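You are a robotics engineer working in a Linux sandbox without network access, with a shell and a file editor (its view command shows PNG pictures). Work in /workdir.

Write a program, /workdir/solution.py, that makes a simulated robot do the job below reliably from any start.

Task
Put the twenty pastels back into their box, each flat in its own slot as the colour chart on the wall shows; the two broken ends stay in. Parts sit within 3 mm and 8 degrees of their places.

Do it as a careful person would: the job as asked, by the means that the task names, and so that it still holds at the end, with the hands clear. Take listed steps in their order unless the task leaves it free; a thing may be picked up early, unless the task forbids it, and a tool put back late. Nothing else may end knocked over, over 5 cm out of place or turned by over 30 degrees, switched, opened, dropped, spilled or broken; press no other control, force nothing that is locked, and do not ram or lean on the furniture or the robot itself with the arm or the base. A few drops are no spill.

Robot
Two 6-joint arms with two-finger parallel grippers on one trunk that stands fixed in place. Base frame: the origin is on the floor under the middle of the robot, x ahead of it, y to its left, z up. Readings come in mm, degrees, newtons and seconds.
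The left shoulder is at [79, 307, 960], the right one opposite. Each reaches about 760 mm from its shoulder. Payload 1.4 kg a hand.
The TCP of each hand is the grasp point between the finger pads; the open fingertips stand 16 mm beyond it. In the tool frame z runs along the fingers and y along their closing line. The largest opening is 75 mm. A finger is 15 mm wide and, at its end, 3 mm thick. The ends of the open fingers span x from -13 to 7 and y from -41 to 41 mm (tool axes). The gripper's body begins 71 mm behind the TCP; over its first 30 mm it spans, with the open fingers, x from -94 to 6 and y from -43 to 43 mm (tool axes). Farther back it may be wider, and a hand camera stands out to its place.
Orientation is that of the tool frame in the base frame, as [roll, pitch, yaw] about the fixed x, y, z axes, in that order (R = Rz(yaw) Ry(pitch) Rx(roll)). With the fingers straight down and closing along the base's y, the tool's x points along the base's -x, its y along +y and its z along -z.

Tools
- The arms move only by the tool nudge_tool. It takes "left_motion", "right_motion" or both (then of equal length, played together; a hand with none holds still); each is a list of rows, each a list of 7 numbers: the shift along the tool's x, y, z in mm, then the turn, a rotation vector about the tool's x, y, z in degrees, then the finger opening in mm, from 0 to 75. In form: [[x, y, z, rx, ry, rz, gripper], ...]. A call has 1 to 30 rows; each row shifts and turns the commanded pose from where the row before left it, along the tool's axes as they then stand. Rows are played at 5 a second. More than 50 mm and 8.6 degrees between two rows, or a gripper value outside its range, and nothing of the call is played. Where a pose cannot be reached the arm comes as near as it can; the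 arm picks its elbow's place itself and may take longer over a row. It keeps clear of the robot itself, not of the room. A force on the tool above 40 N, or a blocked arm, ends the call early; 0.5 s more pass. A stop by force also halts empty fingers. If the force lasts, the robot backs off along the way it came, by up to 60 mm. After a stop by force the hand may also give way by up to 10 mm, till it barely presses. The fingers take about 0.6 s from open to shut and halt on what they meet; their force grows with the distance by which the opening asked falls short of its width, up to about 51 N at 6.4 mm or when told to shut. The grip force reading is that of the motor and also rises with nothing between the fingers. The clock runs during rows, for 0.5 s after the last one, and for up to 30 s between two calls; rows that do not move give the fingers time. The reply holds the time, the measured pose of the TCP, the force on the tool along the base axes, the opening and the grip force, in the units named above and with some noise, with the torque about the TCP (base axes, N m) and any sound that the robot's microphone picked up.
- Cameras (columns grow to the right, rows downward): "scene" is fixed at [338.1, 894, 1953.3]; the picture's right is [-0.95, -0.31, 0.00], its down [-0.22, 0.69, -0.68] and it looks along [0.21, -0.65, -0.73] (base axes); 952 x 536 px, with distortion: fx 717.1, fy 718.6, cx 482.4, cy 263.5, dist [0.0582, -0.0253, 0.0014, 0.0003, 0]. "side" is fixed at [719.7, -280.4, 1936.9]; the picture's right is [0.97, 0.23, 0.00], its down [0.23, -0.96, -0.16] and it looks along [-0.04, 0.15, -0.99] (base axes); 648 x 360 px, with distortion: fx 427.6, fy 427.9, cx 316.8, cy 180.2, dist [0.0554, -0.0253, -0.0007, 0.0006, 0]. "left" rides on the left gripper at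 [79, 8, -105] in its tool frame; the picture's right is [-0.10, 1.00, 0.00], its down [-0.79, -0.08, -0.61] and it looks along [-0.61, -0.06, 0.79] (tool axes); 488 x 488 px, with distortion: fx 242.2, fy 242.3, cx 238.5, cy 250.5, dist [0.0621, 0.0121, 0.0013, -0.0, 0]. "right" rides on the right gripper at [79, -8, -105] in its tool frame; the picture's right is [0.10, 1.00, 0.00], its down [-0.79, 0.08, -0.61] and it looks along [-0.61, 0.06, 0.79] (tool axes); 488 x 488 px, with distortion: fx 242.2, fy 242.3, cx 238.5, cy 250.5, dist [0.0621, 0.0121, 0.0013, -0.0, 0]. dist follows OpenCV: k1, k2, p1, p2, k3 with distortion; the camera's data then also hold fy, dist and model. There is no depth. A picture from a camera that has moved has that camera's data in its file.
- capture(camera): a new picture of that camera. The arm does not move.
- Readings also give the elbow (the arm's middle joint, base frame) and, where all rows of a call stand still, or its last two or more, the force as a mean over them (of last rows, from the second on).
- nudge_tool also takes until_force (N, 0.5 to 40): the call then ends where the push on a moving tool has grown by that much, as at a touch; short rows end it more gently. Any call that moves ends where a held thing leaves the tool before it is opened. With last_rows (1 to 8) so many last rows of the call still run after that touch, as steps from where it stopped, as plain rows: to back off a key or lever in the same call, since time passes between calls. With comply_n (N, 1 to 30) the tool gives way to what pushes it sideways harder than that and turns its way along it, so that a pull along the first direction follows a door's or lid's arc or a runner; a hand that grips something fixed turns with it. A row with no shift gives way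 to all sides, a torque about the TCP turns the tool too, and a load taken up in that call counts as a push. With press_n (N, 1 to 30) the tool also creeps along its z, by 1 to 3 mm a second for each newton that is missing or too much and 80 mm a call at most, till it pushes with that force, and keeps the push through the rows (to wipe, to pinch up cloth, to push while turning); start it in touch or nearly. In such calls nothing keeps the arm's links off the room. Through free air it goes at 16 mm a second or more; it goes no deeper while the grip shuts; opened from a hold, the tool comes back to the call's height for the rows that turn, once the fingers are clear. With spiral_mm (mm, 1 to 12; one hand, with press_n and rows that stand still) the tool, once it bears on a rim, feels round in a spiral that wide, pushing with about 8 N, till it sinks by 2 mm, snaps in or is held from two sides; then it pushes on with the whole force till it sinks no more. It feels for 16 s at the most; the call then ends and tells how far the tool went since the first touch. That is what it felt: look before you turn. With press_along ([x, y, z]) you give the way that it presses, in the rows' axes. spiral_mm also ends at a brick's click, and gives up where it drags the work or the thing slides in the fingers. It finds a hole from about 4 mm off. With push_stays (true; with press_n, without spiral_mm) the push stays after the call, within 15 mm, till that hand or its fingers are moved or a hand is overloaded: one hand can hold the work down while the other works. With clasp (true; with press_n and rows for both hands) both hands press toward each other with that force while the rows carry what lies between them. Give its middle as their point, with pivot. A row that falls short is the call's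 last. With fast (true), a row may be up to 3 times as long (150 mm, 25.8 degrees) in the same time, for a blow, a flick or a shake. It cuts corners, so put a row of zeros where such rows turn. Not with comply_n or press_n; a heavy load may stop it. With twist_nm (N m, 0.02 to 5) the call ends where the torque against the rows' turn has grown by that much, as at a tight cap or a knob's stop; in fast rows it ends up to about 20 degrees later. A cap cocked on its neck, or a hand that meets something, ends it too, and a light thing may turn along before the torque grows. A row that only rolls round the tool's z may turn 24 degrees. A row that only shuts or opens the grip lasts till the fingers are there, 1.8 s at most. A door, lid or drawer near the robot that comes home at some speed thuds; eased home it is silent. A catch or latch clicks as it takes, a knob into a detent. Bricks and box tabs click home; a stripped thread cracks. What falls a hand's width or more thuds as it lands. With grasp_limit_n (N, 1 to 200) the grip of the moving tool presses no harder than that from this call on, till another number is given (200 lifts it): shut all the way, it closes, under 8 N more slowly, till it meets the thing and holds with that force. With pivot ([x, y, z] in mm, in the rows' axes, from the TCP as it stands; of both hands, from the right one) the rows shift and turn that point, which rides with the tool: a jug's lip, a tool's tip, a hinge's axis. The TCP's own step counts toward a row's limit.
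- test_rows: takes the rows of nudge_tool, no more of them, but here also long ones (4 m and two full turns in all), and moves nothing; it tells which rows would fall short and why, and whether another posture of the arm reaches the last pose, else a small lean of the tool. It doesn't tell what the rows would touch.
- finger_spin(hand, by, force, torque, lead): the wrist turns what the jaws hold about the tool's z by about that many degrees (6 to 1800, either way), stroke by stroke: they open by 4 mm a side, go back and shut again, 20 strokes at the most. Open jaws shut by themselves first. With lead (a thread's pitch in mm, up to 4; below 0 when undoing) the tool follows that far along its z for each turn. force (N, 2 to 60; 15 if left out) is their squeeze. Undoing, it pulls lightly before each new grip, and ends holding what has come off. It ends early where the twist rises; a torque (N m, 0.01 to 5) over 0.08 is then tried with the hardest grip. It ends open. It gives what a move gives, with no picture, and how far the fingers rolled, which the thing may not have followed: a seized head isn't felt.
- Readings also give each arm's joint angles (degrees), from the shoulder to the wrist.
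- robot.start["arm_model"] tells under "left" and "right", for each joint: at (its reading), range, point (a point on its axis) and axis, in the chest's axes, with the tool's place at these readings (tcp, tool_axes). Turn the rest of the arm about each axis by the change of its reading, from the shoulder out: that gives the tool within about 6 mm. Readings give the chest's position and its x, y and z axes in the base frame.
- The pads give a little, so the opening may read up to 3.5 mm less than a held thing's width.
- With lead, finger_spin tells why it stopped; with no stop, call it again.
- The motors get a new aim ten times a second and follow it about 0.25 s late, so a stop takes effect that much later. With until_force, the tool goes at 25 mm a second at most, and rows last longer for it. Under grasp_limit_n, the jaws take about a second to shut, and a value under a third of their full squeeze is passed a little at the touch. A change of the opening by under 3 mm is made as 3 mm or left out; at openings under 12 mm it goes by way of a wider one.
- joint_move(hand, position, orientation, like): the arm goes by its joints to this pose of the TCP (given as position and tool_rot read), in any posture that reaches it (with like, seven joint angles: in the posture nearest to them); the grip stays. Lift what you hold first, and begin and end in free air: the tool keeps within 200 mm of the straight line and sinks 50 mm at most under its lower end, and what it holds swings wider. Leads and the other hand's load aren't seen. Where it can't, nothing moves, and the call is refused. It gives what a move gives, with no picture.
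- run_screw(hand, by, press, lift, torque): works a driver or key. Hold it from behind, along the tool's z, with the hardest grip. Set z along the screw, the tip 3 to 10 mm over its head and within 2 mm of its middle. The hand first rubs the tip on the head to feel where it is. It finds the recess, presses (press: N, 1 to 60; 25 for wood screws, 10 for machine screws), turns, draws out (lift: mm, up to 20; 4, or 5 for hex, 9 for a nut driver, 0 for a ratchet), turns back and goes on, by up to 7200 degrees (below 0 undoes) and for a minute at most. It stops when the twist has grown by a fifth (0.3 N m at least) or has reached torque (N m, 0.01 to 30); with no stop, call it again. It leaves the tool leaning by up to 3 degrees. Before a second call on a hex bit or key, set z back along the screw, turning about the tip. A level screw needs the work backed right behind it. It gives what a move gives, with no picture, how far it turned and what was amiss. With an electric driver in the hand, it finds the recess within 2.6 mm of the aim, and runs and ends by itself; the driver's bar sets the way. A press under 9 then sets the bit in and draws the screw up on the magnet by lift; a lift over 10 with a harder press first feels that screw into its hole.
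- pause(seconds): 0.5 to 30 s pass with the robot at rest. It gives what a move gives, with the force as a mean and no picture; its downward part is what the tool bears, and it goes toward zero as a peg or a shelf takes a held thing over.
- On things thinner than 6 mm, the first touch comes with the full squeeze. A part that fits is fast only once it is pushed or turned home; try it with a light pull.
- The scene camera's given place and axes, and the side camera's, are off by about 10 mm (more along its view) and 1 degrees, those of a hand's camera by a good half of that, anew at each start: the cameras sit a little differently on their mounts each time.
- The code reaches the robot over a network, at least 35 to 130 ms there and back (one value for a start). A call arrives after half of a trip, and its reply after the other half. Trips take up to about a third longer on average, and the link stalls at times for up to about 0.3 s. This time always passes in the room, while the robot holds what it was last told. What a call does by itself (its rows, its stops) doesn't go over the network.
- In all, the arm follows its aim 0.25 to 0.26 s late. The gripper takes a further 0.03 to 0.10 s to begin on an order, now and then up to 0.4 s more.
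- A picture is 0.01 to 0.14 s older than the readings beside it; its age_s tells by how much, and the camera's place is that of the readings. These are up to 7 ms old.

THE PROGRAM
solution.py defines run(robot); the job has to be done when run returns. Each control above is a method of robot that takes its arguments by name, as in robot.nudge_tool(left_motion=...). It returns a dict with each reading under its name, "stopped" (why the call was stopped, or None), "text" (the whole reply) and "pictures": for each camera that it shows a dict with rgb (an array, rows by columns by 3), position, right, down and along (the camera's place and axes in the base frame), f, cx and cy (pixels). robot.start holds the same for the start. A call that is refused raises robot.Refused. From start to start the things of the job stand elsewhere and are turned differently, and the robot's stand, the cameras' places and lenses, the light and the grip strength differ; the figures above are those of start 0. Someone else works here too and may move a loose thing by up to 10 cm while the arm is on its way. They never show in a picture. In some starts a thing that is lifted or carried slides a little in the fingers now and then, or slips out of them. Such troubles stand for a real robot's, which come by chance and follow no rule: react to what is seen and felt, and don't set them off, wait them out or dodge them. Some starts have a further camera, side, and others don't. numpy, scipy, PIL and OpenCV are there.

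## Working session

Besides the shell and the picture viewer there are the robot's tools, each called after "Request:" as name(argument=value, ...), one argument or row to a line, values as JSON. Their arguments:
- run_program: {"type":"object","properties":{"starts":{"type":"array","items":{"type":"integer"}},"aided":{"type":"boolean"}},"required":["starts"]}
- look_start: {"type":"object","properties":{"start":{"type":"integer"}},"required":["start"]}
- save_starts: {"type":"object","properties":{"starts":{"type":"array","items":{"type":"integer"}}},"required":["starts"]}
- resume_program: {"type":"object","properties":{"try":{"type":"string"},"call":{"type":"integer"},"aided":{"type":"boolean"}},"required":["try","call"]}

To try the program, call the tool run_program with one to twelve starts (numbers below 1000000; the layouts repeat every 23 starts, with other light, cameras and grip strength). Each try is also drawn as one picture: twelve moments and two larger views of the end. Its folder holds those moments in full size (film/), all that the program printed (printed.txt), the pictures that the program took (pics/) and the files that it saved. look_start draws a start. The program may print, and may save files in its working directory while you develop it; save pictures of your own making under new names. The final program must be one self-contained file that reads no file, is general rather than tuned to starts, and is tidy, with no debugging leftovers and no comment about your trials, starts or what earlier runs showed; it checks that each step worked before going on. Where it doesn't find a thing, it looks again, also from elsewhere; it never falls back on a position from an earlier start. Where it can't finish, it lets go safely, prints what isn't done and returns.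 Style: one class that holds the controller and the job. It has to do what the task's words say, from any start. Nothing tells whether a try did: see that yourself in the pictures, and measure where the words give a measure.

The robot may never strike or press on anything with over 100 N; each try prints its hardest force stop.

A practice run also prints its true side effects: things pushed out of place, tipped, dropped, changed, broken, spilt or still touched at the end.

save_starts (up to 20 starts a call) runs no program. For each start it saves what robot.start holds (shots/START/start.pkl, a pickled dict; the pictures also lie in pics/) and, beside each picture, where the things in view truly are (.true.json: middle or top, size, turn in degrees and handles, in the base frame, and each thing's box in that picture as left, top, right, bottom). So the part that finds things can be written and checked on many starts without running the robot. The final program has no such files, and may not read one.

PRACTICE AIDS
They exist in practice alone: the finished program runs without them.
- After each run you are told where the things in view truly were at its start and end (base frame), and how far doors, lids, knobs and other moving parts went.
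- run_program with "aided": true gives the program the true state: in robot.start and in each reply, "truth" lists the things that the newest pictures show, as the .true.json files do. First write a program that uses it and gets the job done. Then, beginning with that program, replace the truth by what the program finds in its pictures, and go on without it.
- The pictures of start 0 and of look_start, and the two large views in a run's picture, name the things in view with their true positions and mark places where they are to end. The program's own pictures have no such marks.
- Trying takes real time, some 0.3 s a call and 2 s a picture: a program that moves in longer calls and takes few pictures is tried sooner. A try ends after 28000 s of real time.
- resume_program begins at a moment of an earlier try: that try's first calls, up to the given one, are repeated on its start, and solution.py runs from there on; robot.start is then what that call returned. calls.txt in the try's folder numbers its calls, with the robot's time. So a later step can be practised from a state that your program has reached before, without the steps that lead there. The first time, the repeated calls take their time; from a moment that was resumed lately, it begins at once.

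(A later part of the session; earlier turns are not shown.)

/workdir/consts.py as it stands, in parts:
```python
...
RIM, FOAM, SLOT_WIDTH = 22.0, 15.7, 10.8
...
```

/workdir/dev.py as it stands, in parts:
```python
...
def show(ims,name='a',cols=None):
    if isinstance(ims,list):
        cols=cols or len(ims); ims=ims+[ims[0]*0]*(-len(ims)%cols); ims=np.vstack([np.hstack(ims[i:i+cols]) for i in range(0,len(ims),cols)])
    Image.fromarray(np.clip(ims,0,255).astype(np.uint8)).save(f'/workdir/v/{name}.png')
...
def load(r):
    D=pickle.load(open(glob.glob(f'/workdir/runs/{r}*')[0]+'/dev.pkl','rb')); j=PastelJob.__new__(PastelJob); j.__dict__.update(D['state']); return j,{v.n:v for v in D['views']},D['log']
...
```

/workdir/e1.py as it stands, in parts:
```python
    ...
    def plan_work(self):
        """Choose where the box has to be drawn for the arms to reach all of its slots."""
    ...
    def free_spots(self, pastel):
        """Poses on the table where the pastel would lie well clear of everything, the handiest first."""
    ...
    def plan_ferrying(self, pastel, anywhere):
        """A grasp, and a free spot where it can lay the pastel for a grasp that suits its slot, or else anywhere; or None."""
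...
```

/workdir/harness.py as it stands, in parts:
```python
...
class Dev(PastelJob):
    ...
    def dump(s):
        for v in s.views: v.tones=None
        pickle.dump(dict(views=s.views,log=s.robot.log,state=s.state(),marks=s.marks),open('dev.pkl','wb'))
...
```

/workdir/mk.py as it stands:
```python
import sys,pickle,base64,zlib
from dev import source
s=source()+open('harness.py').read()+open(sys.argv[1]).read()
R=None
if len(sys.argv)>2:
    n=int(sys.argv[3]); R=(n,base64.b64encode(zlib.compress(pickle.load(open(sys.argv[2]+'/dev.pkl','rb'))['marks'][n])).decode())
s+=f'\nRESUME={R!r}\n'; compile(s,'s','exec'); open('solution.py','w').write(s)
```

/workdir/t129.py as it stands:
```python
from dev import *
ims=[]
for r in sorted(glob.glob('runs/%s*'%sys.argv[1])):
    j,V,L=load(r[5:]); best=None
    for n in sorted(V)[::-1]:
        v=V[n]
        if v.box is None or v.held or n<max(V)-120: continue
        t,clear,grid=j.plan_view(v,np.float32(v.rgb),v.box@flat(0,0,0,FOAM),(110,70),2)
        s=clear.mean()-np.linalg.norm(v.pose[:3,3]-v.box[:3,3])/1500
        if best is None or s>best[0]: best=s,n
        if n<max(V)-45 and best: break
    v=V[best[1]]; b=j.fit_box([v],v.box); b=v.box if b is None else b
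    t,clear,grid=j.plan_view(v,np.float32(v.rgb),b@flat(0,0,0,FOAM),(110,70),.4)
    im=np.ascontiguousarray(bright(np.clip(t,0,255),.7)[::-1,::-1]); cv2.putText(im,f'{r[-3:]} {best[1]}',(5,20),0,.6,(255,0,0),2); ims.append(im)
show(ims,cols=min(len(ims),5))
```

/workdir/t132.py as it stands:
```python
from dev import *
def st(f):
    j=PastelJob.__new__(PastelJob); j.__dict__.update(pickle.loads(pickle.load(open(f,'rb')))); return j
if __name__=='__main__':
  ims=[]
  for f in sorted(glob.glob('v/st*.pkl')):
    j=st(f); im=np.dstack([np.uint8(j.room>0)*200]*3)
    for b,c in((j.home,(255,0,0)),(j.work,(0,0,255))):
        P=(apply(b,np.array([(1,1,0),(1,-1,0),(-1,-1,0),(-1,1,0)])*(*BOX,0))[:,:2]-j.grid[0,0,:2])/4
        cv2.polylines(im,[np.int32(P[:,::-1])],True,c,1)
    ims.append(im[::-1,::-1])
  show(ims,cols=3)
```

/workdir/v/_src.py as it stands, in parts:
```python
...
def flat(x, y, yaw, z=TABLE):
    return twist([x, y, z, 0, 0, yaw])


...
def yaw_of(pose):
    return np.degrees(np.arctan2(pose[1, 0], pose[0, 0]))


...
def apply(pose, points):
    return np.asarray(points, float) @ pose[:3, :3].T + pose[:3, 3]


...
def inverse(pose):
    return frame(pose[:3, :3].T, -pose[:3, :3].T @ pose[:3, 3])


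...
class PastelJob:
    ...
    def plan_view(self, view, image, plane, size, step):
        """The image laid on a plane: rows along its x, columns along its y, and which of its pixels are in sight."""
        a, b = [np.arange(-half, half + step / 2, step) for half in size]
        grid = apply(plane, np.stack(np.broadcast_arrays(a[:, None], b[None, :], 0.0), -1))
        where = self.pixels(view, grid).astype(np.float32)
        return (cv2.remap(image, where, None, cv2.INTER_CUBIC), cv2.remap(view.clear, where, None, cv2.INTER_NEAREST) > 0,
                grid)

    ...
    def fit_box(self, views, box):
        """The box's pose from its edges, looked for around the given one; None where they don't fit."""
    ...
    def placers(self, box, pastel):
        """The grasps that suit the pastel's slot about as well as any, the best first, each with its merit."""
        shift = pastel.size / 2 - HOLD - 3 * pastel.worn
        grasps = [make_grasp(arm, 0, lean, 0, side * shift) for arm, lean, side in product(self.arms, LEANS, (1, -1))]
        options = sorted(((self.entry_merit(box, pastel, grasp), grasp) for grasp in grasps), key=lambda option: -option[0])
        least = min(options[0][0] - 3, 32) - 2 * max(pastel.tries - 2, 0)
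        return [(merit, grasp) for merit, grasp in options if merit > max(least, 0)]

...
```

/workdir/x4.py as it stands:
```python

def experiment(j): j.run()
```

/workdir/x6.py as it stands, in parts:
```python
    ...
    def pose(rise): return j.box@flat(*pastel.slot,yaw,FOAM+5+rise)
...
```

```bash
cd /workdir; cat > t134.py <<'E'
from t132 import *
class J(PastelJob):
    def say(s,*a): pass
j=st('v/st14.pkl'); j.__class__=J; j.plan_work(); j.box=j.staged=j.work
p=j.pastels[14]; p.tries=0; print(p.pose[:3,3],yaw_of(p.pose),[(round(m),g.arm.hand[0],g.lean,int(g.shift)) for m,g in j.placers(j.box,p)])
pl=j.plan_ferrying(p,True); print(pl and (pl[0].arm.hand,pl[0].lean,pl[0].turn,pl[1][:2,3]))
S=j.free_spots(p); print(len(S),sorted({(int(x),int(y)) for _,x,y,_ in S if abs(y)<260}))
print([ (int(q.pose[0,3]),int(q.pose[1,3])) for q in j.pastels])
E
python3 t134.py
```

```text
[404.60 188.80 765.00] -157.95052103187425 [(39, 'r', 0, 13), (39, 'r', 0, -13), (38, 'r', 8, -13), (38, 'r', -8, 13), (37, 'r', 15, -13), (37, 'r', -15, 13), (36, 'r', 22, -13), (36, 'r', -22, 13), (36, 'r', 8, 13), (36, 'r', 28, -13), (35, 'r', -8, -13), (33, 'r', 15, 13)]
('left', 0, 180, array([448.00, 220.00]))
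1758 [(400, 188), (400, 204), (400, 220), (400, 236), (416, -116), (416, 188), (416, 204), (416, 220), (416, 236), (432, 204), (432, 220), (432, 236), (448, 204), (448, 220), (448, 236), (448, 252), (464, 92), (464, 108), (464, 204), (464, 220), (464, 236), (464, 252), (480, 76), (480, 92), (480, 108), (480, 124), (480, 140), (480, 156), (480, 172), (480, 188), (480, 204), (480, 220), (480, 236), (480, 252), (496, -132), (496, 76), (496, 92), (496, 156), (496, 172), (496, 188), (496, 204), (496, 220), (496, 236), (496, 252), (512, -148), (512, -132), (512, -116), (512, -100), (512, 76), (512, 92), (512, 236), (512, 252), (528, -148), (528, -132), (528, -116), (528, -100), (528, 92), (544, -132), (544, 92), (544, 108), (560, 108), (560, 124), (560, 140), (560, 204), (576, -244)]
[(429, 283), (549, -208), (413, -181), (495, -211), (601, 211), (415, 88), (599, 115), (463, -143), (428, 157), (523, 139), (581, -132), (455, -221), (542, 229), (430, -292), (404, 188), (488, -315), (463, -354), (389, -239), (578, -333), (445, -403)]
```

```bash
cd /workdir; python3 mk.py x4.py
```

```text
(no output)
```

Request:
run_program(
  starts=[137,138,139,140,141],
  aided=true,
)

```text
start 137: the program ran to its end; ended at 1968 s after 1240 calls; force stops 0; side effects: none; picture: runs/046_start137/film.png
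truly, at the start (base frame, mm): black pastel middle [379.0, 201.0, 765.0], turned -102.0 degrees; dark grey pastel middle [484.0, 81.0, 765.0], turned -103.0 degrees; umber pastel middle [367.0, 370.0, 765.0], turned -119.0 degrees; navy blue pastel middle [539.0, 206.0, 765.0], turned -88.0 degrees; royal blue pastel middle [536.0, -217.0, 765.0], turned -106.0 degrees; sky blue pastel middle [531.0, 60.0, 765.0], turned 59.0 degrees; dark green pastel middle [429.0, 314.0, 765.0], turned 23.0 degrees; teal pastel middle [457.0, -151.0, 765.0], turned 179.0 degrees; light green pastel middle [380.0, -204.0, 765.0], turned 35.0 degrees; yellow pastel middle [357.0, 279.0, 765.0], turned 42.0 degrees; dark brown pastel middle [380.0, -89.0, 765.0], turned -74.0 degrees; sienna pastel middle [548.0, -288.0, 765.0], turned -48.0 degrees; violet pastel middle [536.0, -3.0, 765.0], turned 130.0 degrees; magenta pastel middle [456.0, 359.0, 765.0], turned -2.0 degrees; red pastel middle [416.0, -1.0, 765.0], turned 18.0 degrees; dark orange pastel middle [466.0, 159.0, 765.0], turned 88.0 degrees
truly, at the end (base frame, mm): black pastel middle [594.0, 65.0, 771.0], turned 92.0 degrees; dark grey pastel middle [613.0, 68.0, 771.0], turned 92.0 degrees; umber pastel middle [632.0, 70.0, 771.0], turned 93.0 degrees; navy blue pastel middle [651.0, 70.0, 771.0], turned 93.0 degrees; royal blue pastel middle [672.0, 72.0, 771.0], turned -87.0 degrees; sky blue pastel middle [691.0, 73.0, 771.0], turned 93.0 degrees; dark green pastel middle [710.0, 74.0, 771.0], turned 93.0 degrees; teal pastel middle [729.0, 75.0, 771.0], turned 93.0 degrees; light green pastel middle [749.0, 76.0, 771.0], turned 93.0 degrees; yellow pastel middle [768.0, 78.0, 771.0], turned 93.0 degrees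; dark brown pastel middle [594.0, 6.0, 771.0], turned -87.0 degrees; sienna pastel middle [614.0, 7.0, 771.0], turned 93.0 degrees; violet pastel middle [634.0, 7.0, 771.0], turned 93.0 degrees; magenta pastel middle [653.0, 9.0, 771.0], turned -87.0 degrees; red pastel middle [673.0, 10.0, 771.0], turned 93.0 degrees; dark orange pastel middle [693.0, 11.0, 771.0], turned -87.0 degrees
-0.55] 0.30 0.01 0.94 drift [-11.59 -18.71] 1.65
[1219 1936s] REVIEW black {'dark grey': 'flat', 'black': 'flat', 'sienna': 'flat', 'dark brown': 'flat'}
[1223 1941s] box from home [-255.36 26.36 0.00] 1.88
[1226 1945s] confirm 0.93 [-0.39 -0.93 0.88]
[1228 1954s] pushed left [-1.25 -2.88 2.04]
[1236 1962s] box from home [1.76 -6.22 0.00] -0.86
All twenty pastels are in their slots.
......................................................................................................................................................
......................................................................................................................................................
......................................................................................................................................................
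......................................................................................................................................................
......................................................................................................................................................
......................................................................................................................................................
......................................................................................................................................................
......................................................................................................................................................
......................................................................................................................................................
......................................................................................................................................................
......................................................................................................................................................
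......................................................................................................................................................
......................................................................................................................................................
......................................................................................................................................................

start 138: the program ran to its end; ended at 2572 s after 1642 calls; force stops 0; side effects: none; picture: runs/046_start138/film.png
truly, at the start (base frame, mm): black pastel middle [522.0, 9.0, 765.0], turned 21.0 degrees; dark grey pastel middle [420.0, 116.0, 765.0], turned 177.0 degrees; umber pastel middle [564.0, 161.0, 765.0], turned 155.0 degrees; navy blue pastel middle [545.0, 62.0, 765.0], turned -149.0 degrees; royal blue pastel middle [451.0, -322.0, 765.0], turned 9.0 degrees; sky blue pastel middle [571.0, -69.0, 765.0], turned -178.0 degrees; dark green pastel middle [499.0, -62.0, 765.0], turned -151.0 degrees; teal pastel middle [566.0, -366.0, 765.0], turned 138.0 degrees; light green pastel middle [430.0, -264.0, 765.0], turned -147.0 degrees; yellow pastel middle [448.0, 255.0, 765.0], turned 1.0 degrees; dark brown pastel middle [396.0, -41.0, 765.0], turned 116.0 degrees; sienna pastel middle [576.0, -209.0, 765.0], turned 114.0 degrees; violet pastel middle [604.0, 88.0, 765.0], turned 115.0 degrees; magenta pastel middle [408.0, -176.0, 765.0], turned -162.0 degrees; red pastel middle [529.0, -195.0, 765.0], turned 112.0 degrees; dark orange pastel middle [429.0, 42.0, 765.0], turned 121.0 degrees
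truly, at the end (base frame, mm): black pastel middle [637.0, -17.0, 771.0], turned -86.0 degrees; dark grey pastel middle [656.0, -18.0, 771.0], turned 94.0 degrees; umber pastel middle [675.0, -16.0, 771.0], turned 94.0 degrees; navy blue pastel middle [694.0, -15.0, 771.0], turned 94.0 degrees; royal blue pastel middle [714.0, -13.0, 771.0], turned 94.0 degrees; sky blue pastel middle [734.0, -12.0, 771.0], turned 94.0 degrees; dark green pastel middle [753.0, -10.0, 771.0], turned -86.0 degrees; teal pastel middle [772.0, -8.0, 771.0], turned -86.0 degrees; light green pastel middle [791.0, -6.0, 771.0], turned 94.0 degrees; yellow pastel middle [811.0, -4.0, 771.0], turned -86.0 degrees; dark brown pastel middle [639.0, -82.0, 771.0], turned -86.0 degrees; sienna pastel middle [659.0, -80.0, 771.0], turned -86.0 degrees; violet pastel middle [679.0, -78.0, 771.0], turned -86.0 degrees; magenta pastel middle [698.0, -77.0, 771.0], turned 94.0 degrees; red pastel middle [717.0, -75.0, 771.0], turned -85.0 degrees; dark orange pastel middle [737.0, -73.0, 771.0], turned -86.0 degrees
ilt=0 foot=6
[1619 2534s] box [0.02 -0.18] 0.30 -0.03 0.90 drift [-16.45 -11.39] 7.15
[1619 2534s] STATE black flat [3.80 3.60 4.80] T z=771 tilt=0 foot=6
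[1624 2545s] box from home [-306.28 42.41 0.00] 7.41
[1627 2550s] confirm 0.94 [0.72 -0.68 0.76]
[1630 2560s] pushed right [-4.04 5.21 -0.93]
[1638 2567s] box from home [-3.18 9.19 0.00] 0.93
All twenty pastels are in their slots.
......................................................................................................................................................
......................................................................................................................................................
......................................................................................................................................................
......................................................................................................................................................
......................................................................................................................................................
......................................................................................................................................................
......................................................................................................................................................
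......................................................................................................................................................
......................................................................................................................................................
......................................................................................................................................................
......................................................................................................................................................
......................................................................................................................................................
......................................................................................................................................................
......................................................................................................................................................

start 139: the program ran to its end; ended at 2397 s after 1468 calls; force stops 0; side effects: none; picture: runs/046_start139/film.png
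truly, at the start (base frame, mm): black pastel middle [587.0, 115.0, 765.0], turned 68.0 degrees; dark grey pastel middle [482.0, -224.0, 765.0], turned 167.0 degrees; umber pastel middle [533.0, 35.0, 765.0], turned -8.0 degrees; navy blue pastel middle [453.0, 1.0, 765.0], turned -135.0 degrees; royal blue pastel middle [414.0, -364.0, 765.0], turned -128.0 degrees; sky blue pastel middle [533.0, 126.0, 765.0], turned 58.0 degrees; dark green pastel middle [443.0, 70.0, 765.0], turned 53.0 degrees; teal pastel middle [522.0, -12.0, 765.0], turned 29.0 degrees; light green pastel middle [385.0, -251.0, 765.0], turned 39.0 degrees; yellow pastel middle [478.0, 153.0, 765.0], turned 113.0 degrees; dark brown pastel middle [482.0, -144.0, 765.0], turned -43.0 degrees; sienna pastel middle [513.0, -87.0, 765.0], turned 5.0 degrees; violet pastel middle [392.0, 18.0, 765.0], turned -86.0 degrees; magenta pastel middle [501.0, 285.0, 765.0], turned 64.0 degrees; red pastel middle [574.0, -328.0, 765.0], turned -127.0 degrees; dark orange pastel middle [568.0, 282.0, 765.0], turned 168.0 degrees
truly, at the end (base frame, mm): black pastel middle [637.0, -22.0, 771.0], turned -86.0 degrees; dark grey pastel middle [656.0, -21.0, 771.0], turned -86.0 degrees; umber pastel middle [675.0, -20.0, 771.0], turned -86.0 degrees; navy blue pastel middle [695.0, -19.0, 771.0], turned 94.0 degrees; royal blue pastel middle [715.0, -17.0, 771.0], turned -86.0 degrees; sky blue pastel middle [734.0, -16.0, 771.0], turned -86.0 degrees; dark green pastel middle [753.0, -14.0, 771.0], turned -86.0 degrees; teal pastel middle [772.0, -12.0, 771.0], turned 94.0 degrees; light green pastel middle [791.0, -10.0, 771.0], turned -86.0 degrees; yellow pastel middle [811.0, -9.0, 771.0], turned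 94.0 degrees; dark brown pastel middle [639.0, -85.0, 771.0], turned -86.0 degrees; sienna pastel middle [659.0, -84.0, 771.0], turned 94.0 degrees; violet pastel middle [679.0, -83.0, 771.0], turned 94.0 degrees; magenta pastel middle [698.0, -81.0, 771.0], turned 94.0 degrees; red pastel middle [718.0, -78.0, 771.0], turned -86.0 degrees; dark orange pastel middle [737.0, -77.0, 771.0], turned 94.0 degrees
.17] -0.37 -0.02 0.96 drift [-20.99 -17.02] -0.58
[1446 2364s] REVIEW black {'dark grey': 'flat', 'black': 'flat', 'sienna': 'flat', 'dark brown': 'flat'}
[1450 2369s] box from home [-308.68 9.32 0.00] -0.45
[1453 2373s] confirm 0.95 [-0.60 -0.43 0.34]
[1456 2384s] pushed right [-4.01 1.38 2.08]
[1464 2391s] box from home [-3.90 5.03 0.00] 0.65
All twenty pastels are in their slots.
......................................................................................................................................................
......................................................................................................................................................
......................................................................................................................................................
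......................................................................................................................................................
......................................................................................................................................................
......................................................................................................................................................
......................................................................................................................................................
......................................................................................................................................................
......................................................................................................................................................
......................................................................................................................................................
......................................................................................................................................................
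......................................................................................................................................................
......................................................................................................................................................
......................................................................................................................................................

start 140: the program ran to its end; ended at 2751 s after 1700 calls; force stops 0; side effects: pastel box was pushed out of place; picture: runs/046_start140/film.png
truly, at the start (base frame, mm): black pastel middle [425.0, 330.0, 765.0], turned -62.0 degrees; dark grey pastel middle [484.0, -331.0, 765.0], turned -52.0 degrees; umber pastel middle [356.0, -231.0, 765.0], turned 6.0 degrees; navy blue pastel middle [363.0, 215.0, 765.0], turned 56.0 degrees; royal blue pastel middle [523.0, -74.0, 765.0], turned -67.0 degrees; sky blue pastel middle [545.0, 179.0, 765.0], turned 151.0 degrees; dark green pastel middle [510.0, 248.0, 765.0], turned -12.0 degrees; teal pastel middle [473.0, -22.0, 765.0], turned 93.0 degrees; light green pastel middle [388.0, -337.0, 765.0], turned 130.0 degrees; yellow pastel middle [443.0, 204.0, 765.0], turned 125.0 degrees; dark brown pastel middle [487.0, -204.0, 765.0], turned -124.0 degrees; sienna pastel middle [531.0, -209.0, 765.0], turned 87.0 degrees; violet pastel middle [485.0, 135.0, 765.0], turned 107.0 degrees; magenta pastel middle [529.0, 1.0, 765.0], turned 106.0 degrees; red pastel middle [392.0, -87.0, 765.0], turned 27.0 degrees; dark orange pastel middle [421.0, 108.0, 765.0], turned 7.0 degrees
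truly, at the end (base frame, mm): black pastel middle [342.0, -21.0, 771.0], turned 92.0 degrees; dark grey pastel middle [362.0, -21.0, 771.0], turned 92.0 degrees; umber pastel middle [381.0, -20.0, 771.0], turned 92.0 degrees; navy blue pastel middle [401.0, -20.0, 771.0], turned -88.0 degrees; royal blue pastel middle [421.0, -19.0, 771.0], turned -88.0 degrees; sky blue pastel middle [440.0, -18.0, 771.0], turned 92.0 degrees; dark green pastel middle [460.0, -17.0, 771.0], turned -88.0 degrees; teal pastel middle [478.0, -16.0, 771.0], turned 92.0 degrees; light green pastel middle [498.0, -15.0, 771.0], turned 92.0 degrees; yellow pastel middle [517.0, -14.0, 771.0], turned 92.0 degrees; dark brown pastel middle [343.0, -84.0, 771.0], turned -88.0 degrees; sienna pastel middle [362.0, -83.0, 771.0], turned 92.0 degrees; violet pastel middle [383.0, -83.0, 771.0], turned 92.0 degrees; magenta pastel middle [402.0, -82.0, 771.0], turned -88.0 degrees; red pastel middle [421.0, -80.0, 771.0], turned -88.0 degrees; dark orange pastel middle [441.0, -80.0, 771.0], turned 92.0 degrees
2735s] grip 8.23 9.50 9.30
[1691 2737s] MISHAP the left arm was stopped: stopped in row 4 (left hand): the held thing left the tool; the commanded pose is now the measured one
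[1697 2746s] box [1.13 -1.32] 0.35 -0.28 0.91 drift [-10.78 -11.92] -1.49
[1697 2746s] STATE black flat [10.50 4.50 4.10] T z=771 tilt=90 foot=6
[1699 2750s] PAT black 15.22 0 T z=771 tilt=90 foot=6
call limit
......................................................................................................................................................
......................................................................................................................................................
......................................................................................................................................................
......................................................................................................................................................
......................................................................................................................................................
......................................................................................................................................................
......................................................................................................................................................
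......................................................................................................................................................
......................................................................................................................................................
......................................................................................................................................................
......................................................................................................................................................
......................................................................................................................................................
......................................................................................................................................................
......................................................................................................................................................

start 141: the program ran to its end; ended at 2368 s after 1452 calls; force stops 0; side effects: none; picture: runs/046_start141/film.png
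truly, at the start (base frame, mm): black pastel middle [500.0, 234.0, 765.0], turned 37.0 degrees; dark grey pastel middle [357.0, -93.0, 765.0], turned 59.0 degrees; umber pastel middle [519.0, 66.0, 765.0], turned 102.0 degrees; navy blue pastel middle [442.0, 119.0, 765.0], turned -175.0 degrees; royal blue pastel middle [363.0, -198.0, 765.0], turned 149.0 degrees; sky blue pastel middle [482.0, -258.0, 765.0], turned 162.0 degrees; dark green pastel middle [394.0, 59.0, 765.0], turned -5.0 degrees; teal pastel middle [529.0, -106.0, 765.0], turned -156.0 degrees; light green pastel middle [395.0, -375.0, 765.0], turned -49.0 degrees; yellow pastel middle [519.0, -11.0, 765.0], turned -2.0 degrees; dark brown pastel middle [448.0, -136.0, 765.0], turned -152.0 degrees; sienna pastel middle [371.0, -310.0, 765.0], turned -162.0 degrees; violet pastel middle [446.0, -37.0, 765.0], turned 32.0 degrees; magenta pastel middle [367.0, -30.0, 765.0], turned 150.0 degrees; red pastel middle [519.0, -385.0, 765.0], turned -61.0 degrees; dark orange pastel middle [378.0, 208.0, 765.0], turned -86.0 degrees
truly, at the end (base frame, mm): black pastel middle [596.0, -76.0, 771.0], turned -87.0 degrees; dark grey pastel middle [615.0, -74.0, 771.0], turned 93.0 degrees; umber pastel middle [634.0, -72.0, 771.0], turned 93.0 degrees; navy blue pastel middle [653.0, -72.0, 771.0], turned 93.0 degrees; royal blue pastel middle [673.0, -70.0, 771.0], turned 93.0 degrees; sky blue pastel middle [693.0, -69.0, 771.0], turned 93.0 degrees; dark green pastel middle [712.0, -67.0, 771.0], turned -87.0 degrees; teal pastel middle [731.0, -65.0, 771.0], turned -87.0 degrees; light green pastel middle [750.0, -64.0, 771.0], turned -87.0 degrees; yellow pastel middle [770.0, -63.0, 771.0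], turned -87.0 degrees; dark brown pastel middle [597.0, -137.0, 771.0], turned 94.0 degrees; sienna pastel middle [617.0, -136.0, 771.0], turned 94.0 degrees; violet pastel middle [637.0, -135.0, 771.0], turned -87.0 degrees; magenta pastel middle [656.0, -134.0, 771.0], turned -87.0 degrees; red pastel middle [675.0, -132.0, 771.0], turned -87.0 degrees; dark orange pastel middle [695.0, -131.0, 771.0], turned -87.0 degrees
0 -0.06] 0.12 -0.01 0.97 drift [1.23 7.31] -2.40
[1431 2338s] REVIEW black {'dark grey': 'flat', 'black': 'flat', 'sienna': 'flat', 'dark brown': 'flat'}
[1435 2343s] box from home [-242.24 -14.81 0.00] -2.42
[1438 2347s] confirm 0.94 [-1.15 -0.49 0.44]
[1440 2356s] pushed right [-0.16 1.40 1.90]
[1448 2362s] box from home [4.34 3.13 0.00] 0.23
All twenty pastels are in their slots.
......................................................................................................................................................
......................................................................................................................................................
......................................................................................................................................................
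......................................................................................................................................................
......................................................................................................................................................
......................................................................................................................................................
......................................................................................................................................................
......................................................................................................................................................
......................................................................................................................................................
......................................................................................................................................................
......................................................................................................................................................
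......................................................................................................................................................
......................................................................................................................................................
......................................................................................................................................................
```

```bash
cd /workdir; python3 t70.py 046 b | cut -c1-230; python3 t129.py 046
```

```text
== runs/046_start137
 181  g11 confirm 0.91 [-1.36 0.22 0.34]
 189  box off [2.18 -5.17 0.00] 2.08
 198 yellow    l  0+ g12 q73 .(0.2,-1.1,-3.3) 23/10 P-0.3 19/10..(0.2,-0.0,-4.0) 22/10 P-0.5 19/10...(0.1,-1.2,-4.3) 22/9 P-0.3 19/9 |R 17/11 S pat15.3 |F 11/0
 369 dark gree l  0+ g12 q92 ..(0.2,0.9,-4.4) 21/10 P-2.1 17/10..(0.2,0.4,-4.4) 21/10 P-2.7 17/9 |R 16/10 S pat15.5 |F 11/0
 414 sky blue  l  0- g13 q84 ..(0.3,1.9,-3.9) 22/10 P-2.1 16/10........(0.2,-0.2,-5.4) 21/10 P-1.6 17/10 |R 16/11 S pat15.4 |F 11/0
 603 teal      l 15- g10 q86 .(0.5,1.3,-4.4) 21/5 P1.0 18/5...(0.2,0.1,-5.5) 19/5 P-2.1 17/10 |R 16/11 S pat15.2 |F 11/0
 782 umber     l  0- g13 q102 ..(0.2,2.4,-2.9) 23/10 P0.3 19/9.(0.0,-0.9,-5.6) 21/10 P-2.1 17/10 |R 16/11 S pat15.4 |F 11/0
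 944 magenta   l 15+ g10 q71 ...(-0.0,0.1,-4.6) 22/10 P-1.9 17/10.(0.0,-1.5,-2.7) 24/10 P-2.6 16/11 |R 16/11 S pat15.0 |F 11/0
 992 violet    r  0- g9 q74 ...(-0.0,-0.2,-2.1) 22/7 P-0.8 17/8..(0.3,-1.6,-2.3) 22/9 P-0.1 18/8.(-0.2,1.5,-3.5) 21/8 P-0.6 17/9 |R 16/11 S pat14.7 |F 11/0
1089 black     l  0- g11 q110 ....(-0.1,0.6,-4.2) 22/10 P0.4 19/10.(0.1,0.1,-3.5) 23/10 P0.3 19/10...(-0.0,-0.3,-4.2) 22/10 P0.2 19/10 |F 11/0 pat15.2 |F 11/0
1153 dark brow r  0- g13 q86 ...(-0.5,-1.5,-5.5) 20/9 P-0.6 18/9...(0.1,0.5,-3.3) 22/9 P-0.3 18/9..(0.2,-0.3,-3.5) 21/7 P-0.6 18/7 |R 16/10 S pat15.2 |F 11/0
1223  box from home [-255.36 26.36 0.00] 1.88
1226  confirm 0.93 [-0.39 -0.93 0.88]
1228  pushed left [-1.25 -2.88 2.04]
1236  box from home [1.76 -6.22 0.00] -0.86
All twenty pastels are in their slots.
calls 1236 inserts 20 ferries 11 dips 84 primes 87 grips 31 mild 0 max 13.8
== runs/046_start138
 222  g10 confirm 0.97 [3.01 -1.87 -1.36]
 231  box off [2.42 5.62 0.00] 1.43
 252 white     r-15+ g12 q58 .(0.4,-0.9,-3.3) ? P4.3 ?...(0.3,-2.1,-5.4) ? P0.1 ? |F ?
 282  SKIP light green
 304  g12 SKIP light green
 316 yellow    l-15+ g13 q49 ........(-0.5,-0.1,-3.0) 23/10 P0.7 20/10........
 371  MISHAP the yellow pastel does not go into its slot
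 377  SKIP light green
 390 dark gree l 22- g10 q68 ...(-0.5,0.7,-2.4) 23/10 P0.5 19/11...(0.4,1.3,-3.4) 22/10 P-3.0 16/10 |R 16/10 S pat13.1 |F 11/0
 433  SKIP light green
 523 light gre l 28- g11 g12 q57 ..(-0.2,-0.8,-2.0) 24/11 P0.7 20/11..........(0.4,0.1,-2.3) 23/11 P-0.1 20/11....
 581  MISHAP the light green pastel does not go into its slot
 681 teal      l 22- g12 g12 q64 ...(-0.3,-0.1,-2.6) 23/10 P-0.1 19/10......(0.0,-1.0,-5.3) 20/10 P-2.4 16/10 |A 16/11 pat20.7 |R 16/11 S pat14.4 |F 11/0
 760 yellow    l 28- g9 q54 ...(0.3,-2.2,-3.6) 22/10 P-0.1 19/10.......(-0.2,-0.1,-3.7) 22/9 P0.1 19/9...(-0.5,0.3,-2.7) 21/3 P0.1 18/4 |R 16/10 S pat13.4 |F 11/0
 839 light ora r  0+ g12 q78 ..(-0.1,-0.9,-4.5) ? P-2.1 ?.(0.3,0.8,-2.7) ? P-2.3 ? |R ? S pat15.0 |F ?
 887 royal blu r 22+ g11 q64 ..(0.5,-0.1,-1.9) 23/10 P-0.3 18/8......(0.2,-1.2,-5.2) 20/7 P-2.7 16/11 |R 16/11 S pat15.2 |F 11/0
 947 dark oran r  0+ g10 q87 ..(0.1,-0.1,-3.2) 21/7 P-1.9 16/11..(-0.1,-0.1,-3.4) 22/11 P-2.6 16/11 |R 16/11 S pat14.9 |F 11/0
1001 light gre l 28- g10 q70 .(-0.0,0.1,-2.5) 22/10 P-1.2 17/10........(0.4,-0.3,-3.8) 21/10 P-1.0 18/10..(-0.1,0.3,-1.7) 23/10 P0.5 19/10 |R 16/10 S pat20.4 |R 16/10 S pat14.1 |F 11/0
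1162 navy blue l  0- g11 q75 ...(-0.4,-0.6,-2.2) 24/10 P-1.8 17/10.(0.1,0.2,-2.5) 24/10 P-2.9 16/10 |R 16/10 S pat15.2 |F 11/0
1248 dark grey l  0- g10 q82 ...(0.2,1.1,-3.1) 23/9 P-0.5 19/9..(-0.2,-0.0,-5.4) 21/9 P-2.5 17/10 |R 16/10 S pat14.9 |F 11/0
1423 violet    r  0+ g10 q107 ..(-0.2,0.2,-2.8) 22/10 P-1.8 17/10.(-0.2,0.1,-3.2) 22/10 P-1.3 17/10 |R 16/11 S pat14.7 |F 11/0
1471 dark brow r  0+ g11 q117 ....(0.1,0.2,-4.0) 21/8 P-0.3 18/8.(-0.1,-1.1,-5.1) 20/8 P-1.6 17/9 |R 16/11 S pat14.8 |F 11/0
1526 black     l  0- g11 q88 .....(0.1,0.2,-4.5) 21/9 P-0.3 18/9.(-0.3,0.3,-3.6) 23/9 P-0.6 18/9.(0.2,-0.3,-4.2) 22/9 P-0.6 18/8 |A 11/0 pat14.2 |A 11/0
1570  MISHAP the black pastel does not lie flat in its slot
1584  G12.2:12.60/0 g0 MISHAP the fingers have missed the black pastel
 |R 11/0 pat14.0 |F 11/0
1608 REVIEW black  [('black', 'askew')]
 |F 11/0 pat13.8 |F 11/0
1624  box from home [-306.28 42.41 0.00] 7.41
1627  confirm 0.94 [0.72 -0.68 0.76]
1630  pushed right [-4.04 5.21 -0.93]
1638  box from home [-3.18 9.19 0.00] 0.93
All twenty pastels are in their slots.
calls 1638 inserts 22 ferries 13 dips 130 primes 187 grips 35 mild 0 max 12.6
== runs/046_start139
 208  MISHAP the fingers do not get down beside the umber pastel
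 282  g9 confirm 0.96 [0.63 -2.36 0.01]
 290  box off [4.16 6.62 0.00] 1.57
 301 white     r -8+ g10 q51 .(-0.3,0.6,-4.2) ? P2.0 ?.......(-0.2,-0.2,-5.0) ? P0.7 ? |F ?
 360 yellow    l 28- g11 q55 ..(0.5,-0.4,-4.2) 22/10 P0.3 20/10..(0.1,0.1,-4.0) 22/9 P-0.1 19/9.....(-0.1,0.2,-6.0) 20/9 P0.2 19/9 |R 16/10 S pat15.8 |F 11/0
 451 teal      l 15- g12 g12 q62 ...(0.3,-1.0,-3.5) 22/10 P-1.6 17/10.(0.3,-0.0,-3.3) 22/10 P-1.9 17/10 |R 16/11 S pat15.2 |F 11/0
 505  g12 SKIP peach
 523 dark gree l  8- g13 q62 .(0.4,-1.5,-3.7) 22/10 P-1.8 17/10.(0.3,0.4,-3.0) 23/10 P-2.5 16/10 |R 16/11 S pat21.9 |R 16/9 S pat15.1 |F 11/0
 656 light gre l 28- g11 q76 ..(-0.5,0.0,-1.7) 24/10 P1.3 20/10..(0.3,-0.4,-2.4) 23/10 P0.9 20/10...(-0.0,0.2,-2.5) 23/10 P1.0 20/10 |R 16/10 S pat15.5 |F 11/0
 950 peach     r  8- g12 q72 .(0.4,0.8,-2.9) ? P-0.0 ?..(-0.2,-0.2,-4.5) ? P-2.1 ? |R ? S pat15.3 |F ?
1136 dark oran r-15+ g13 g13 q97 .(-0.5,0.4,-4.0) 22/10 P1.4 20/10..(-0.0,-0.2,-4.6) 21/10 P1.5 20/10.(-0.2,0.4,-4.1) 21/10 P1.2 20/10 |R 16/11 S pat15.4 |F 11/0
1182 sienna    r  0+ g13 q117 ....(-0.4,-0.3,-5.7) 20/10 P-2.2 17/10..(-0.4,0.3,-5.1) 21/10 P-2.2 17/10 |R 17/12 S pat15.4 |F 11/0
1319 black     l  0- g13 g12 q84 .(-0.5,-0.9,-4.7) 21/10 P-1.1 17/10..(0.3,0.3,-4.4) 21/10 P-0.9 17/10..(-0.0,0.5,-4.9) 20/10 P-0.8 17/10 |F 11/0 pat14.8 |F 11/0
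1373 dark brow r  0+ g13 q123 .......(-0.2,-0.1,-5.1) 20/9 P1.1 20/9..(0.3,0.4,-4.5) 21/9 P1.3 20/9..(-0.1,-0.9,-5.3) 20/9 P1.0 20/9 |R 16/11 S pat15.3 |F 11/0
1450  box from home [-308.68 9.32 0.00] -0.45
1453  confirm 0.95 [-0.60 -0.43 0.34]
1456  pushed right [-4.01 1.38 2.08]
1464  box from home [-3.90 5.03 0.00] 0.65
All twenty pastels are in their slots.
calls 1464 inserts 20 ferries 15 dips 88 primes 202 grips 34 mild 1 max 32.7
== runs/046_start140
 231  g9 confirm 0.00 None
 231  MISHAP the box is not where it was
 231  box off [243.65 19.35 0.00] -0.28
 244  confirm 0.00 None
 254  box off [258.66 20.12 0.00] 1.56
 263  confirm 0.96 [-0.38 -0.48 0.40]
 271  box off [4.40 5.43 0.00] 1.40
 366 yellow    l 28- g30 g9 q68 .(0.0,-0.9,-3.0) 24/10 P-0.2 20/10....(0.2,0.9,-4.4) 22/10 P0.2 20/10.........(0.2,0.9,-2.3) 24/9 P0.1 20/9 |F 11/0
 436 teal      l 15- g9 q68 ..(0.4,-1.3,-2.2) 24/10 P-2.2 17/10....(0.3,0.7,-1.9) 25/10 P-2.4 17/10 |R 16/11 S pat13.7 |F 11/0
 508 peach     r-22+ g9 q76 .....(-0.1,-0.0,-6.0) ? P0.2 ?.(0.1,-1.1,-4.6) ? P0.3 ?...(-0.2,-0.3,-4.9) ? P0.7 ? |R ? S pat15.4 |F ?
 828 royal blu l  0- g7 q68 .......(0.5,-0.2,-3.2) 23/7 P-1.5 18/7.....(0.1,-0.5,-4.4) 22/7 P-2.2 17/8 |R 16/11 S pat15.2 |F 11/0
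 957 red       r  0+ g28 q98 ........(0.2,0.0,-4.7) 22/10 P-0.8 19/10.(0.2,0.3,-3.7) 23/10 P-0.5 19/10...(-0.1,-0.5,-4.6) 21/7 P-0.8 18/7 |R 16/11 S pat14.5 |F 11/0
1048 navy blue l  0- g11 q75 ..(0.1,-0.4,-4.1) 23/10 P-2.1 18/10......(0.1,0.2,-2.7) 24/10 P-2.4 18/10 |R 16/11 S pat15.3 |F 11/0
1174 magenta   r  0- g11 q91 .(0.4,-0.5,-4.1) 22/8 P-1.2 18/8.(0.2,0.3,-3.3) 23/8 P-1.1 18/8 |A 20/0 |A 20/0
1197  MISHAP the magenta pastel does not lie flat in its slot
1242 dark grey r  8+ G12.2:11.80/0 g11 g10 q69 ..(0.5,0.5,-3.2) 24/10 P-3.7 16/11 |R 16/11 S pat15.3 |F 11/0
1457 black     l  0- g7 q89 .(0.4,-0.9,-4.1) 23/10 P-0.7 19/10.....(0.2,-0.9,-3.5) 24/10 P-0.9 19/10..(0.4,-0.9,-4.7) 22/10 P-0.8 19/10 |A 17/38 pat16.8 |A 17/38
1505  MISHAP the black pastel does not lie flat in its slot
1547 dark brow r  0- G12.2:13.50/6 g10 q108 ..(-0.0,1.1,-5.0) 20/9 P-0.7 18/9..(0.1,-0.0,-5.0) 21/9 P-0.5 18/9.(0.1,0.1,-4.8) 21/9 P-0.2 18/9 |R 16/11 S pat14.8 |F 11/0
1615 black     l  0- g29 q89 ..(0.2,-0.5,-4.3) 21/91 P-1.5 17/91...(-0.4,-0.2,-4.0) 22/91 P2.8 21/91....(0.3,0.3,-4.1) 22/91 P-1.6 17/91 |F 11/90 pat15.3 |A 11/90
1665  MISHAP the black pastel does not lie flat in its slot
1691  G12.2:12.00/0 g9 MISHAP the left arm was stopped: stopped in row 4 (left hand): the held thing left the tool; the commanded pose is now t
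 |F 11/90 pat15.2
call limit
calls 1699 inserts 22 ferries 10 dips 117 primes 180 grips 31 mild 6 max 30.1
== runs/046_start141
 231  g10 confirm 0.97 [-1.64 1.16 -0.90]
 239  box off [9.50 6.40 0.00] 1.09
 373  MISHAP the peach pastel lies out of reach for this grasp
 401 teal      r  0- g7 q63 ..(0.5,-0.7,-2.3) 21/3 P1.2 18/6...(0.3,-1.0,-3.0) 21/7 P-0.6 17/9..(-0.2,0.8,-3.4) 21/10 P-1.5 16/11 |R 16/11 S pat15.1 |F 11/0
 471 yellow    r-15- g11 q55 .......(-0.5,-0.0,-3.2) 22/9 P-0.5 18/9..(-0.1,0.9,-2.8) 23/8 P-2.8 16/9 |R 16/10 S pat15.2 |F 11/0
 637 light ora r-22+ g10 q86 ...(-0.5,-0.4,-4.5) ? P1.6 ?.....(0.2,-0.9,-3.4) ? P2.0 ?..(-0.4,1.2,-3.9) ? P1.8 ? |R ? S pat14.9 |F ?
 823 dark oran r 28- g34 q98 ..(0.2,0.1,-3.6) 22/10 P-1.6 17/10.(0.2,0.1,-4.6) 21/10 P-1.9 17/10 |R 16/11 S pat14.6 |F 11/0
 987 violet    r  0+ g12 q114 ...(-0.1,-0.0,-4.4) 22/10 P-2.0 17/10..(-0.0,0.9,-3.1) 23/10 P-1.9 17/10 |R 16/11 S pat14.6 |F 11/0
1035 navy blue l 15- g10 q66 ..(-0.4,-0.6,-6.1) 18/7 P-1.9 17/9.(-0.1,-1.5,-3.2) 23/10 P-1.9 17/10 |R 17/11 S pat14.5 |F 11/0
1294 dark brow r  0+ g32 q126 ...(-0.1,-0.2,-6.3) 19/10 P-1.4 17/10.(0.1,0.6,-4.3) 21/10 P0.4 19/10.(-0.2,0.7,-5.9) 19/10 P-1.6 17/10 |R 16/11 S pat14.8 |F 11/0
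1362 black     l  8- g7 q73 ..(0.3,-0.5,-3.0) 22/10 P0.5 19/10......(0.3,-0.0,-4.1) 21/9 P0.6 19/9..(-0.3,-0.9,-2.2) 23/7 P0.7 19/7 |F 11/0 pat14.1 |F 11/0
1435  box from home [-242.24 -14.81 0.00] -2.42
1438  confirm 0.94 [-1.15 -0.49 0.44]
1440  pushed right [-0.16 1.40 1.90]
1448  box from home [4.34 3.13 0.00] 0.23
All twenty pastels are in their slots.
calls 1448 inserts 20 ferries 10 dips 83 primes 107 grips 29 mild 8 max 33.8
```

View /workdir/v/a.png

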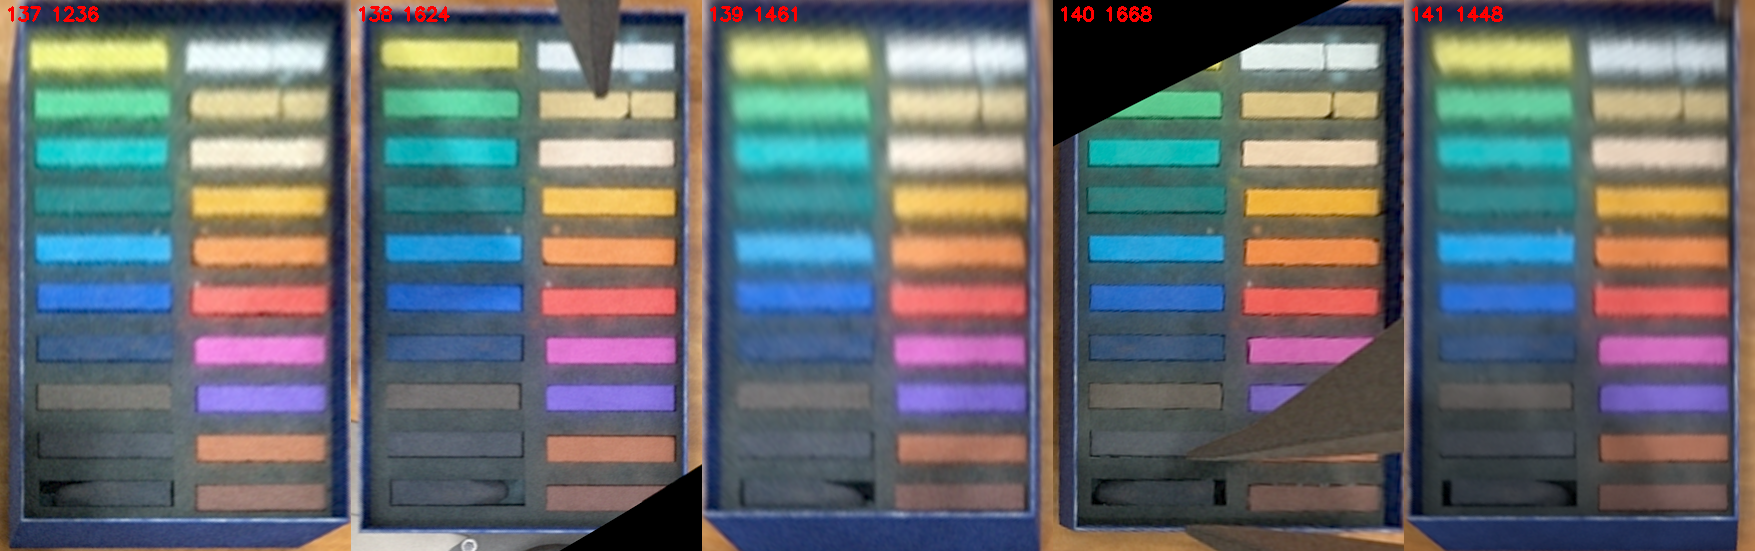

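```bash
cd /workdir; cat > t135.py <<'E'
from dev import *
import re,gc
out=[]
for r in sorted(glob.glob('runs/0[34]*/dev.pkl')):
    d=os.path.dirname(r); txt=open(d+'/printed.txt').read()
    ns=[(int(m[1]),m[2]) for m in re.finditer(r'\[(\d+) \d+s\] STATE black (\w+)',txt)]
    if not ns or os.path.basename(d)[:3]<'035': continue
    j,V,L=load(os.path.basename(d)); keys=sorted(V)
    for n,s in ns:
        if n not in V: continue
        v=V[n]; nx=[k for k in keys if k>n]
        box=j.fit_box([v],v.box)
        if box is None: continue
        T={t['name']:t for t in v.truth or []}
        v.tones=None
        out.append((os.path.basename(d),n,s,v,box,T.get('black pastel'),T))
    del V,L; gc.collect()
pickle.dump(out,open('v/black.pkl','wb')); print(len(out))
E
python3 t135.py; ls runs/*/dev.pkl | wc -l; grep -n "def plan_view" -A14 p2_calib.py
```

```text
40
62
29:    def plan_view(self, view, image, plane, size, step):
30-        """The image laid on a plane: rows along its x, columns along its y, and which of its pixels are in sight."""
31-        a, b = [np.arange(-half, half + step / 2, step) for half in size]
32-        grid = apply(plane, np.stack(np.broadcast_arrays(a[:, None], b[None, :], 0.0), -1))
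33-        where = self.pixels(view, grid).astype(np.float32)
34-        return (cv2.remap(image, where, None, cv2.INTER_CUBIC), cv2.remap(view.clear, where, None, cv2.INTER_NEAREST) > 0,
35-                grid)
36-
37-    # ------------------------------------------------------------------ calibration
38-
39-    def wood_features(self, view):
40-        """Marks in the table's grain: their rays, rough places and descriptors."""
41-        step, half = 0.8, 280
42-        plane = flat(*view.pose[:2, 3], 0)
43-        image, clear, _ = self.plan_view(view, view.rgb, plane, (half, half), step)
```

```bash
cd /workdir; cat > t136.py <<'E'
from dev import *
j,_,_=load('046_start137'); B=pickle.load(open('v/black.pkl','rb')); p=j.pastels[9]; ims=[]
for d,n,s,v,box,t,T in B:
    im,_,_=j.plan_view(v,v.rgb,box@flat(*p.slot,0,FOAM),(14,36),0.25); im=im[::-1,::-1].astype(float)
    im=np.clip(im/np.median(im)*110,0,255).astype(np.uint8).copy()
    off=''
    if t:
        o=[(apply(inverse(flat(*T[q.name+' pastel']['centre'][:2],yaw_of(box))),t['centre'])[1]+q.slot[1]-p.slot[1]) for q in j.pastels if q is not p and q.name+' pastel' in T and T[q.name+' pastel']['centre'][2]==771 and q.slot[0]<-20]
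        off=f"{t['centre'][2]-760:.0f}/{t['tilt']:.0f} y{np.median(o) if o else 99:+.1f}"
    cv2.putText(im,f'{d[:3]}_{d[-3:]} {n} {s[:4]} {off}',(2,10),0,.38,(255,255,0),1); ims.append(im)
show(ims,cols=5)
E
python3 t136.py
```

```text
(no output)
```

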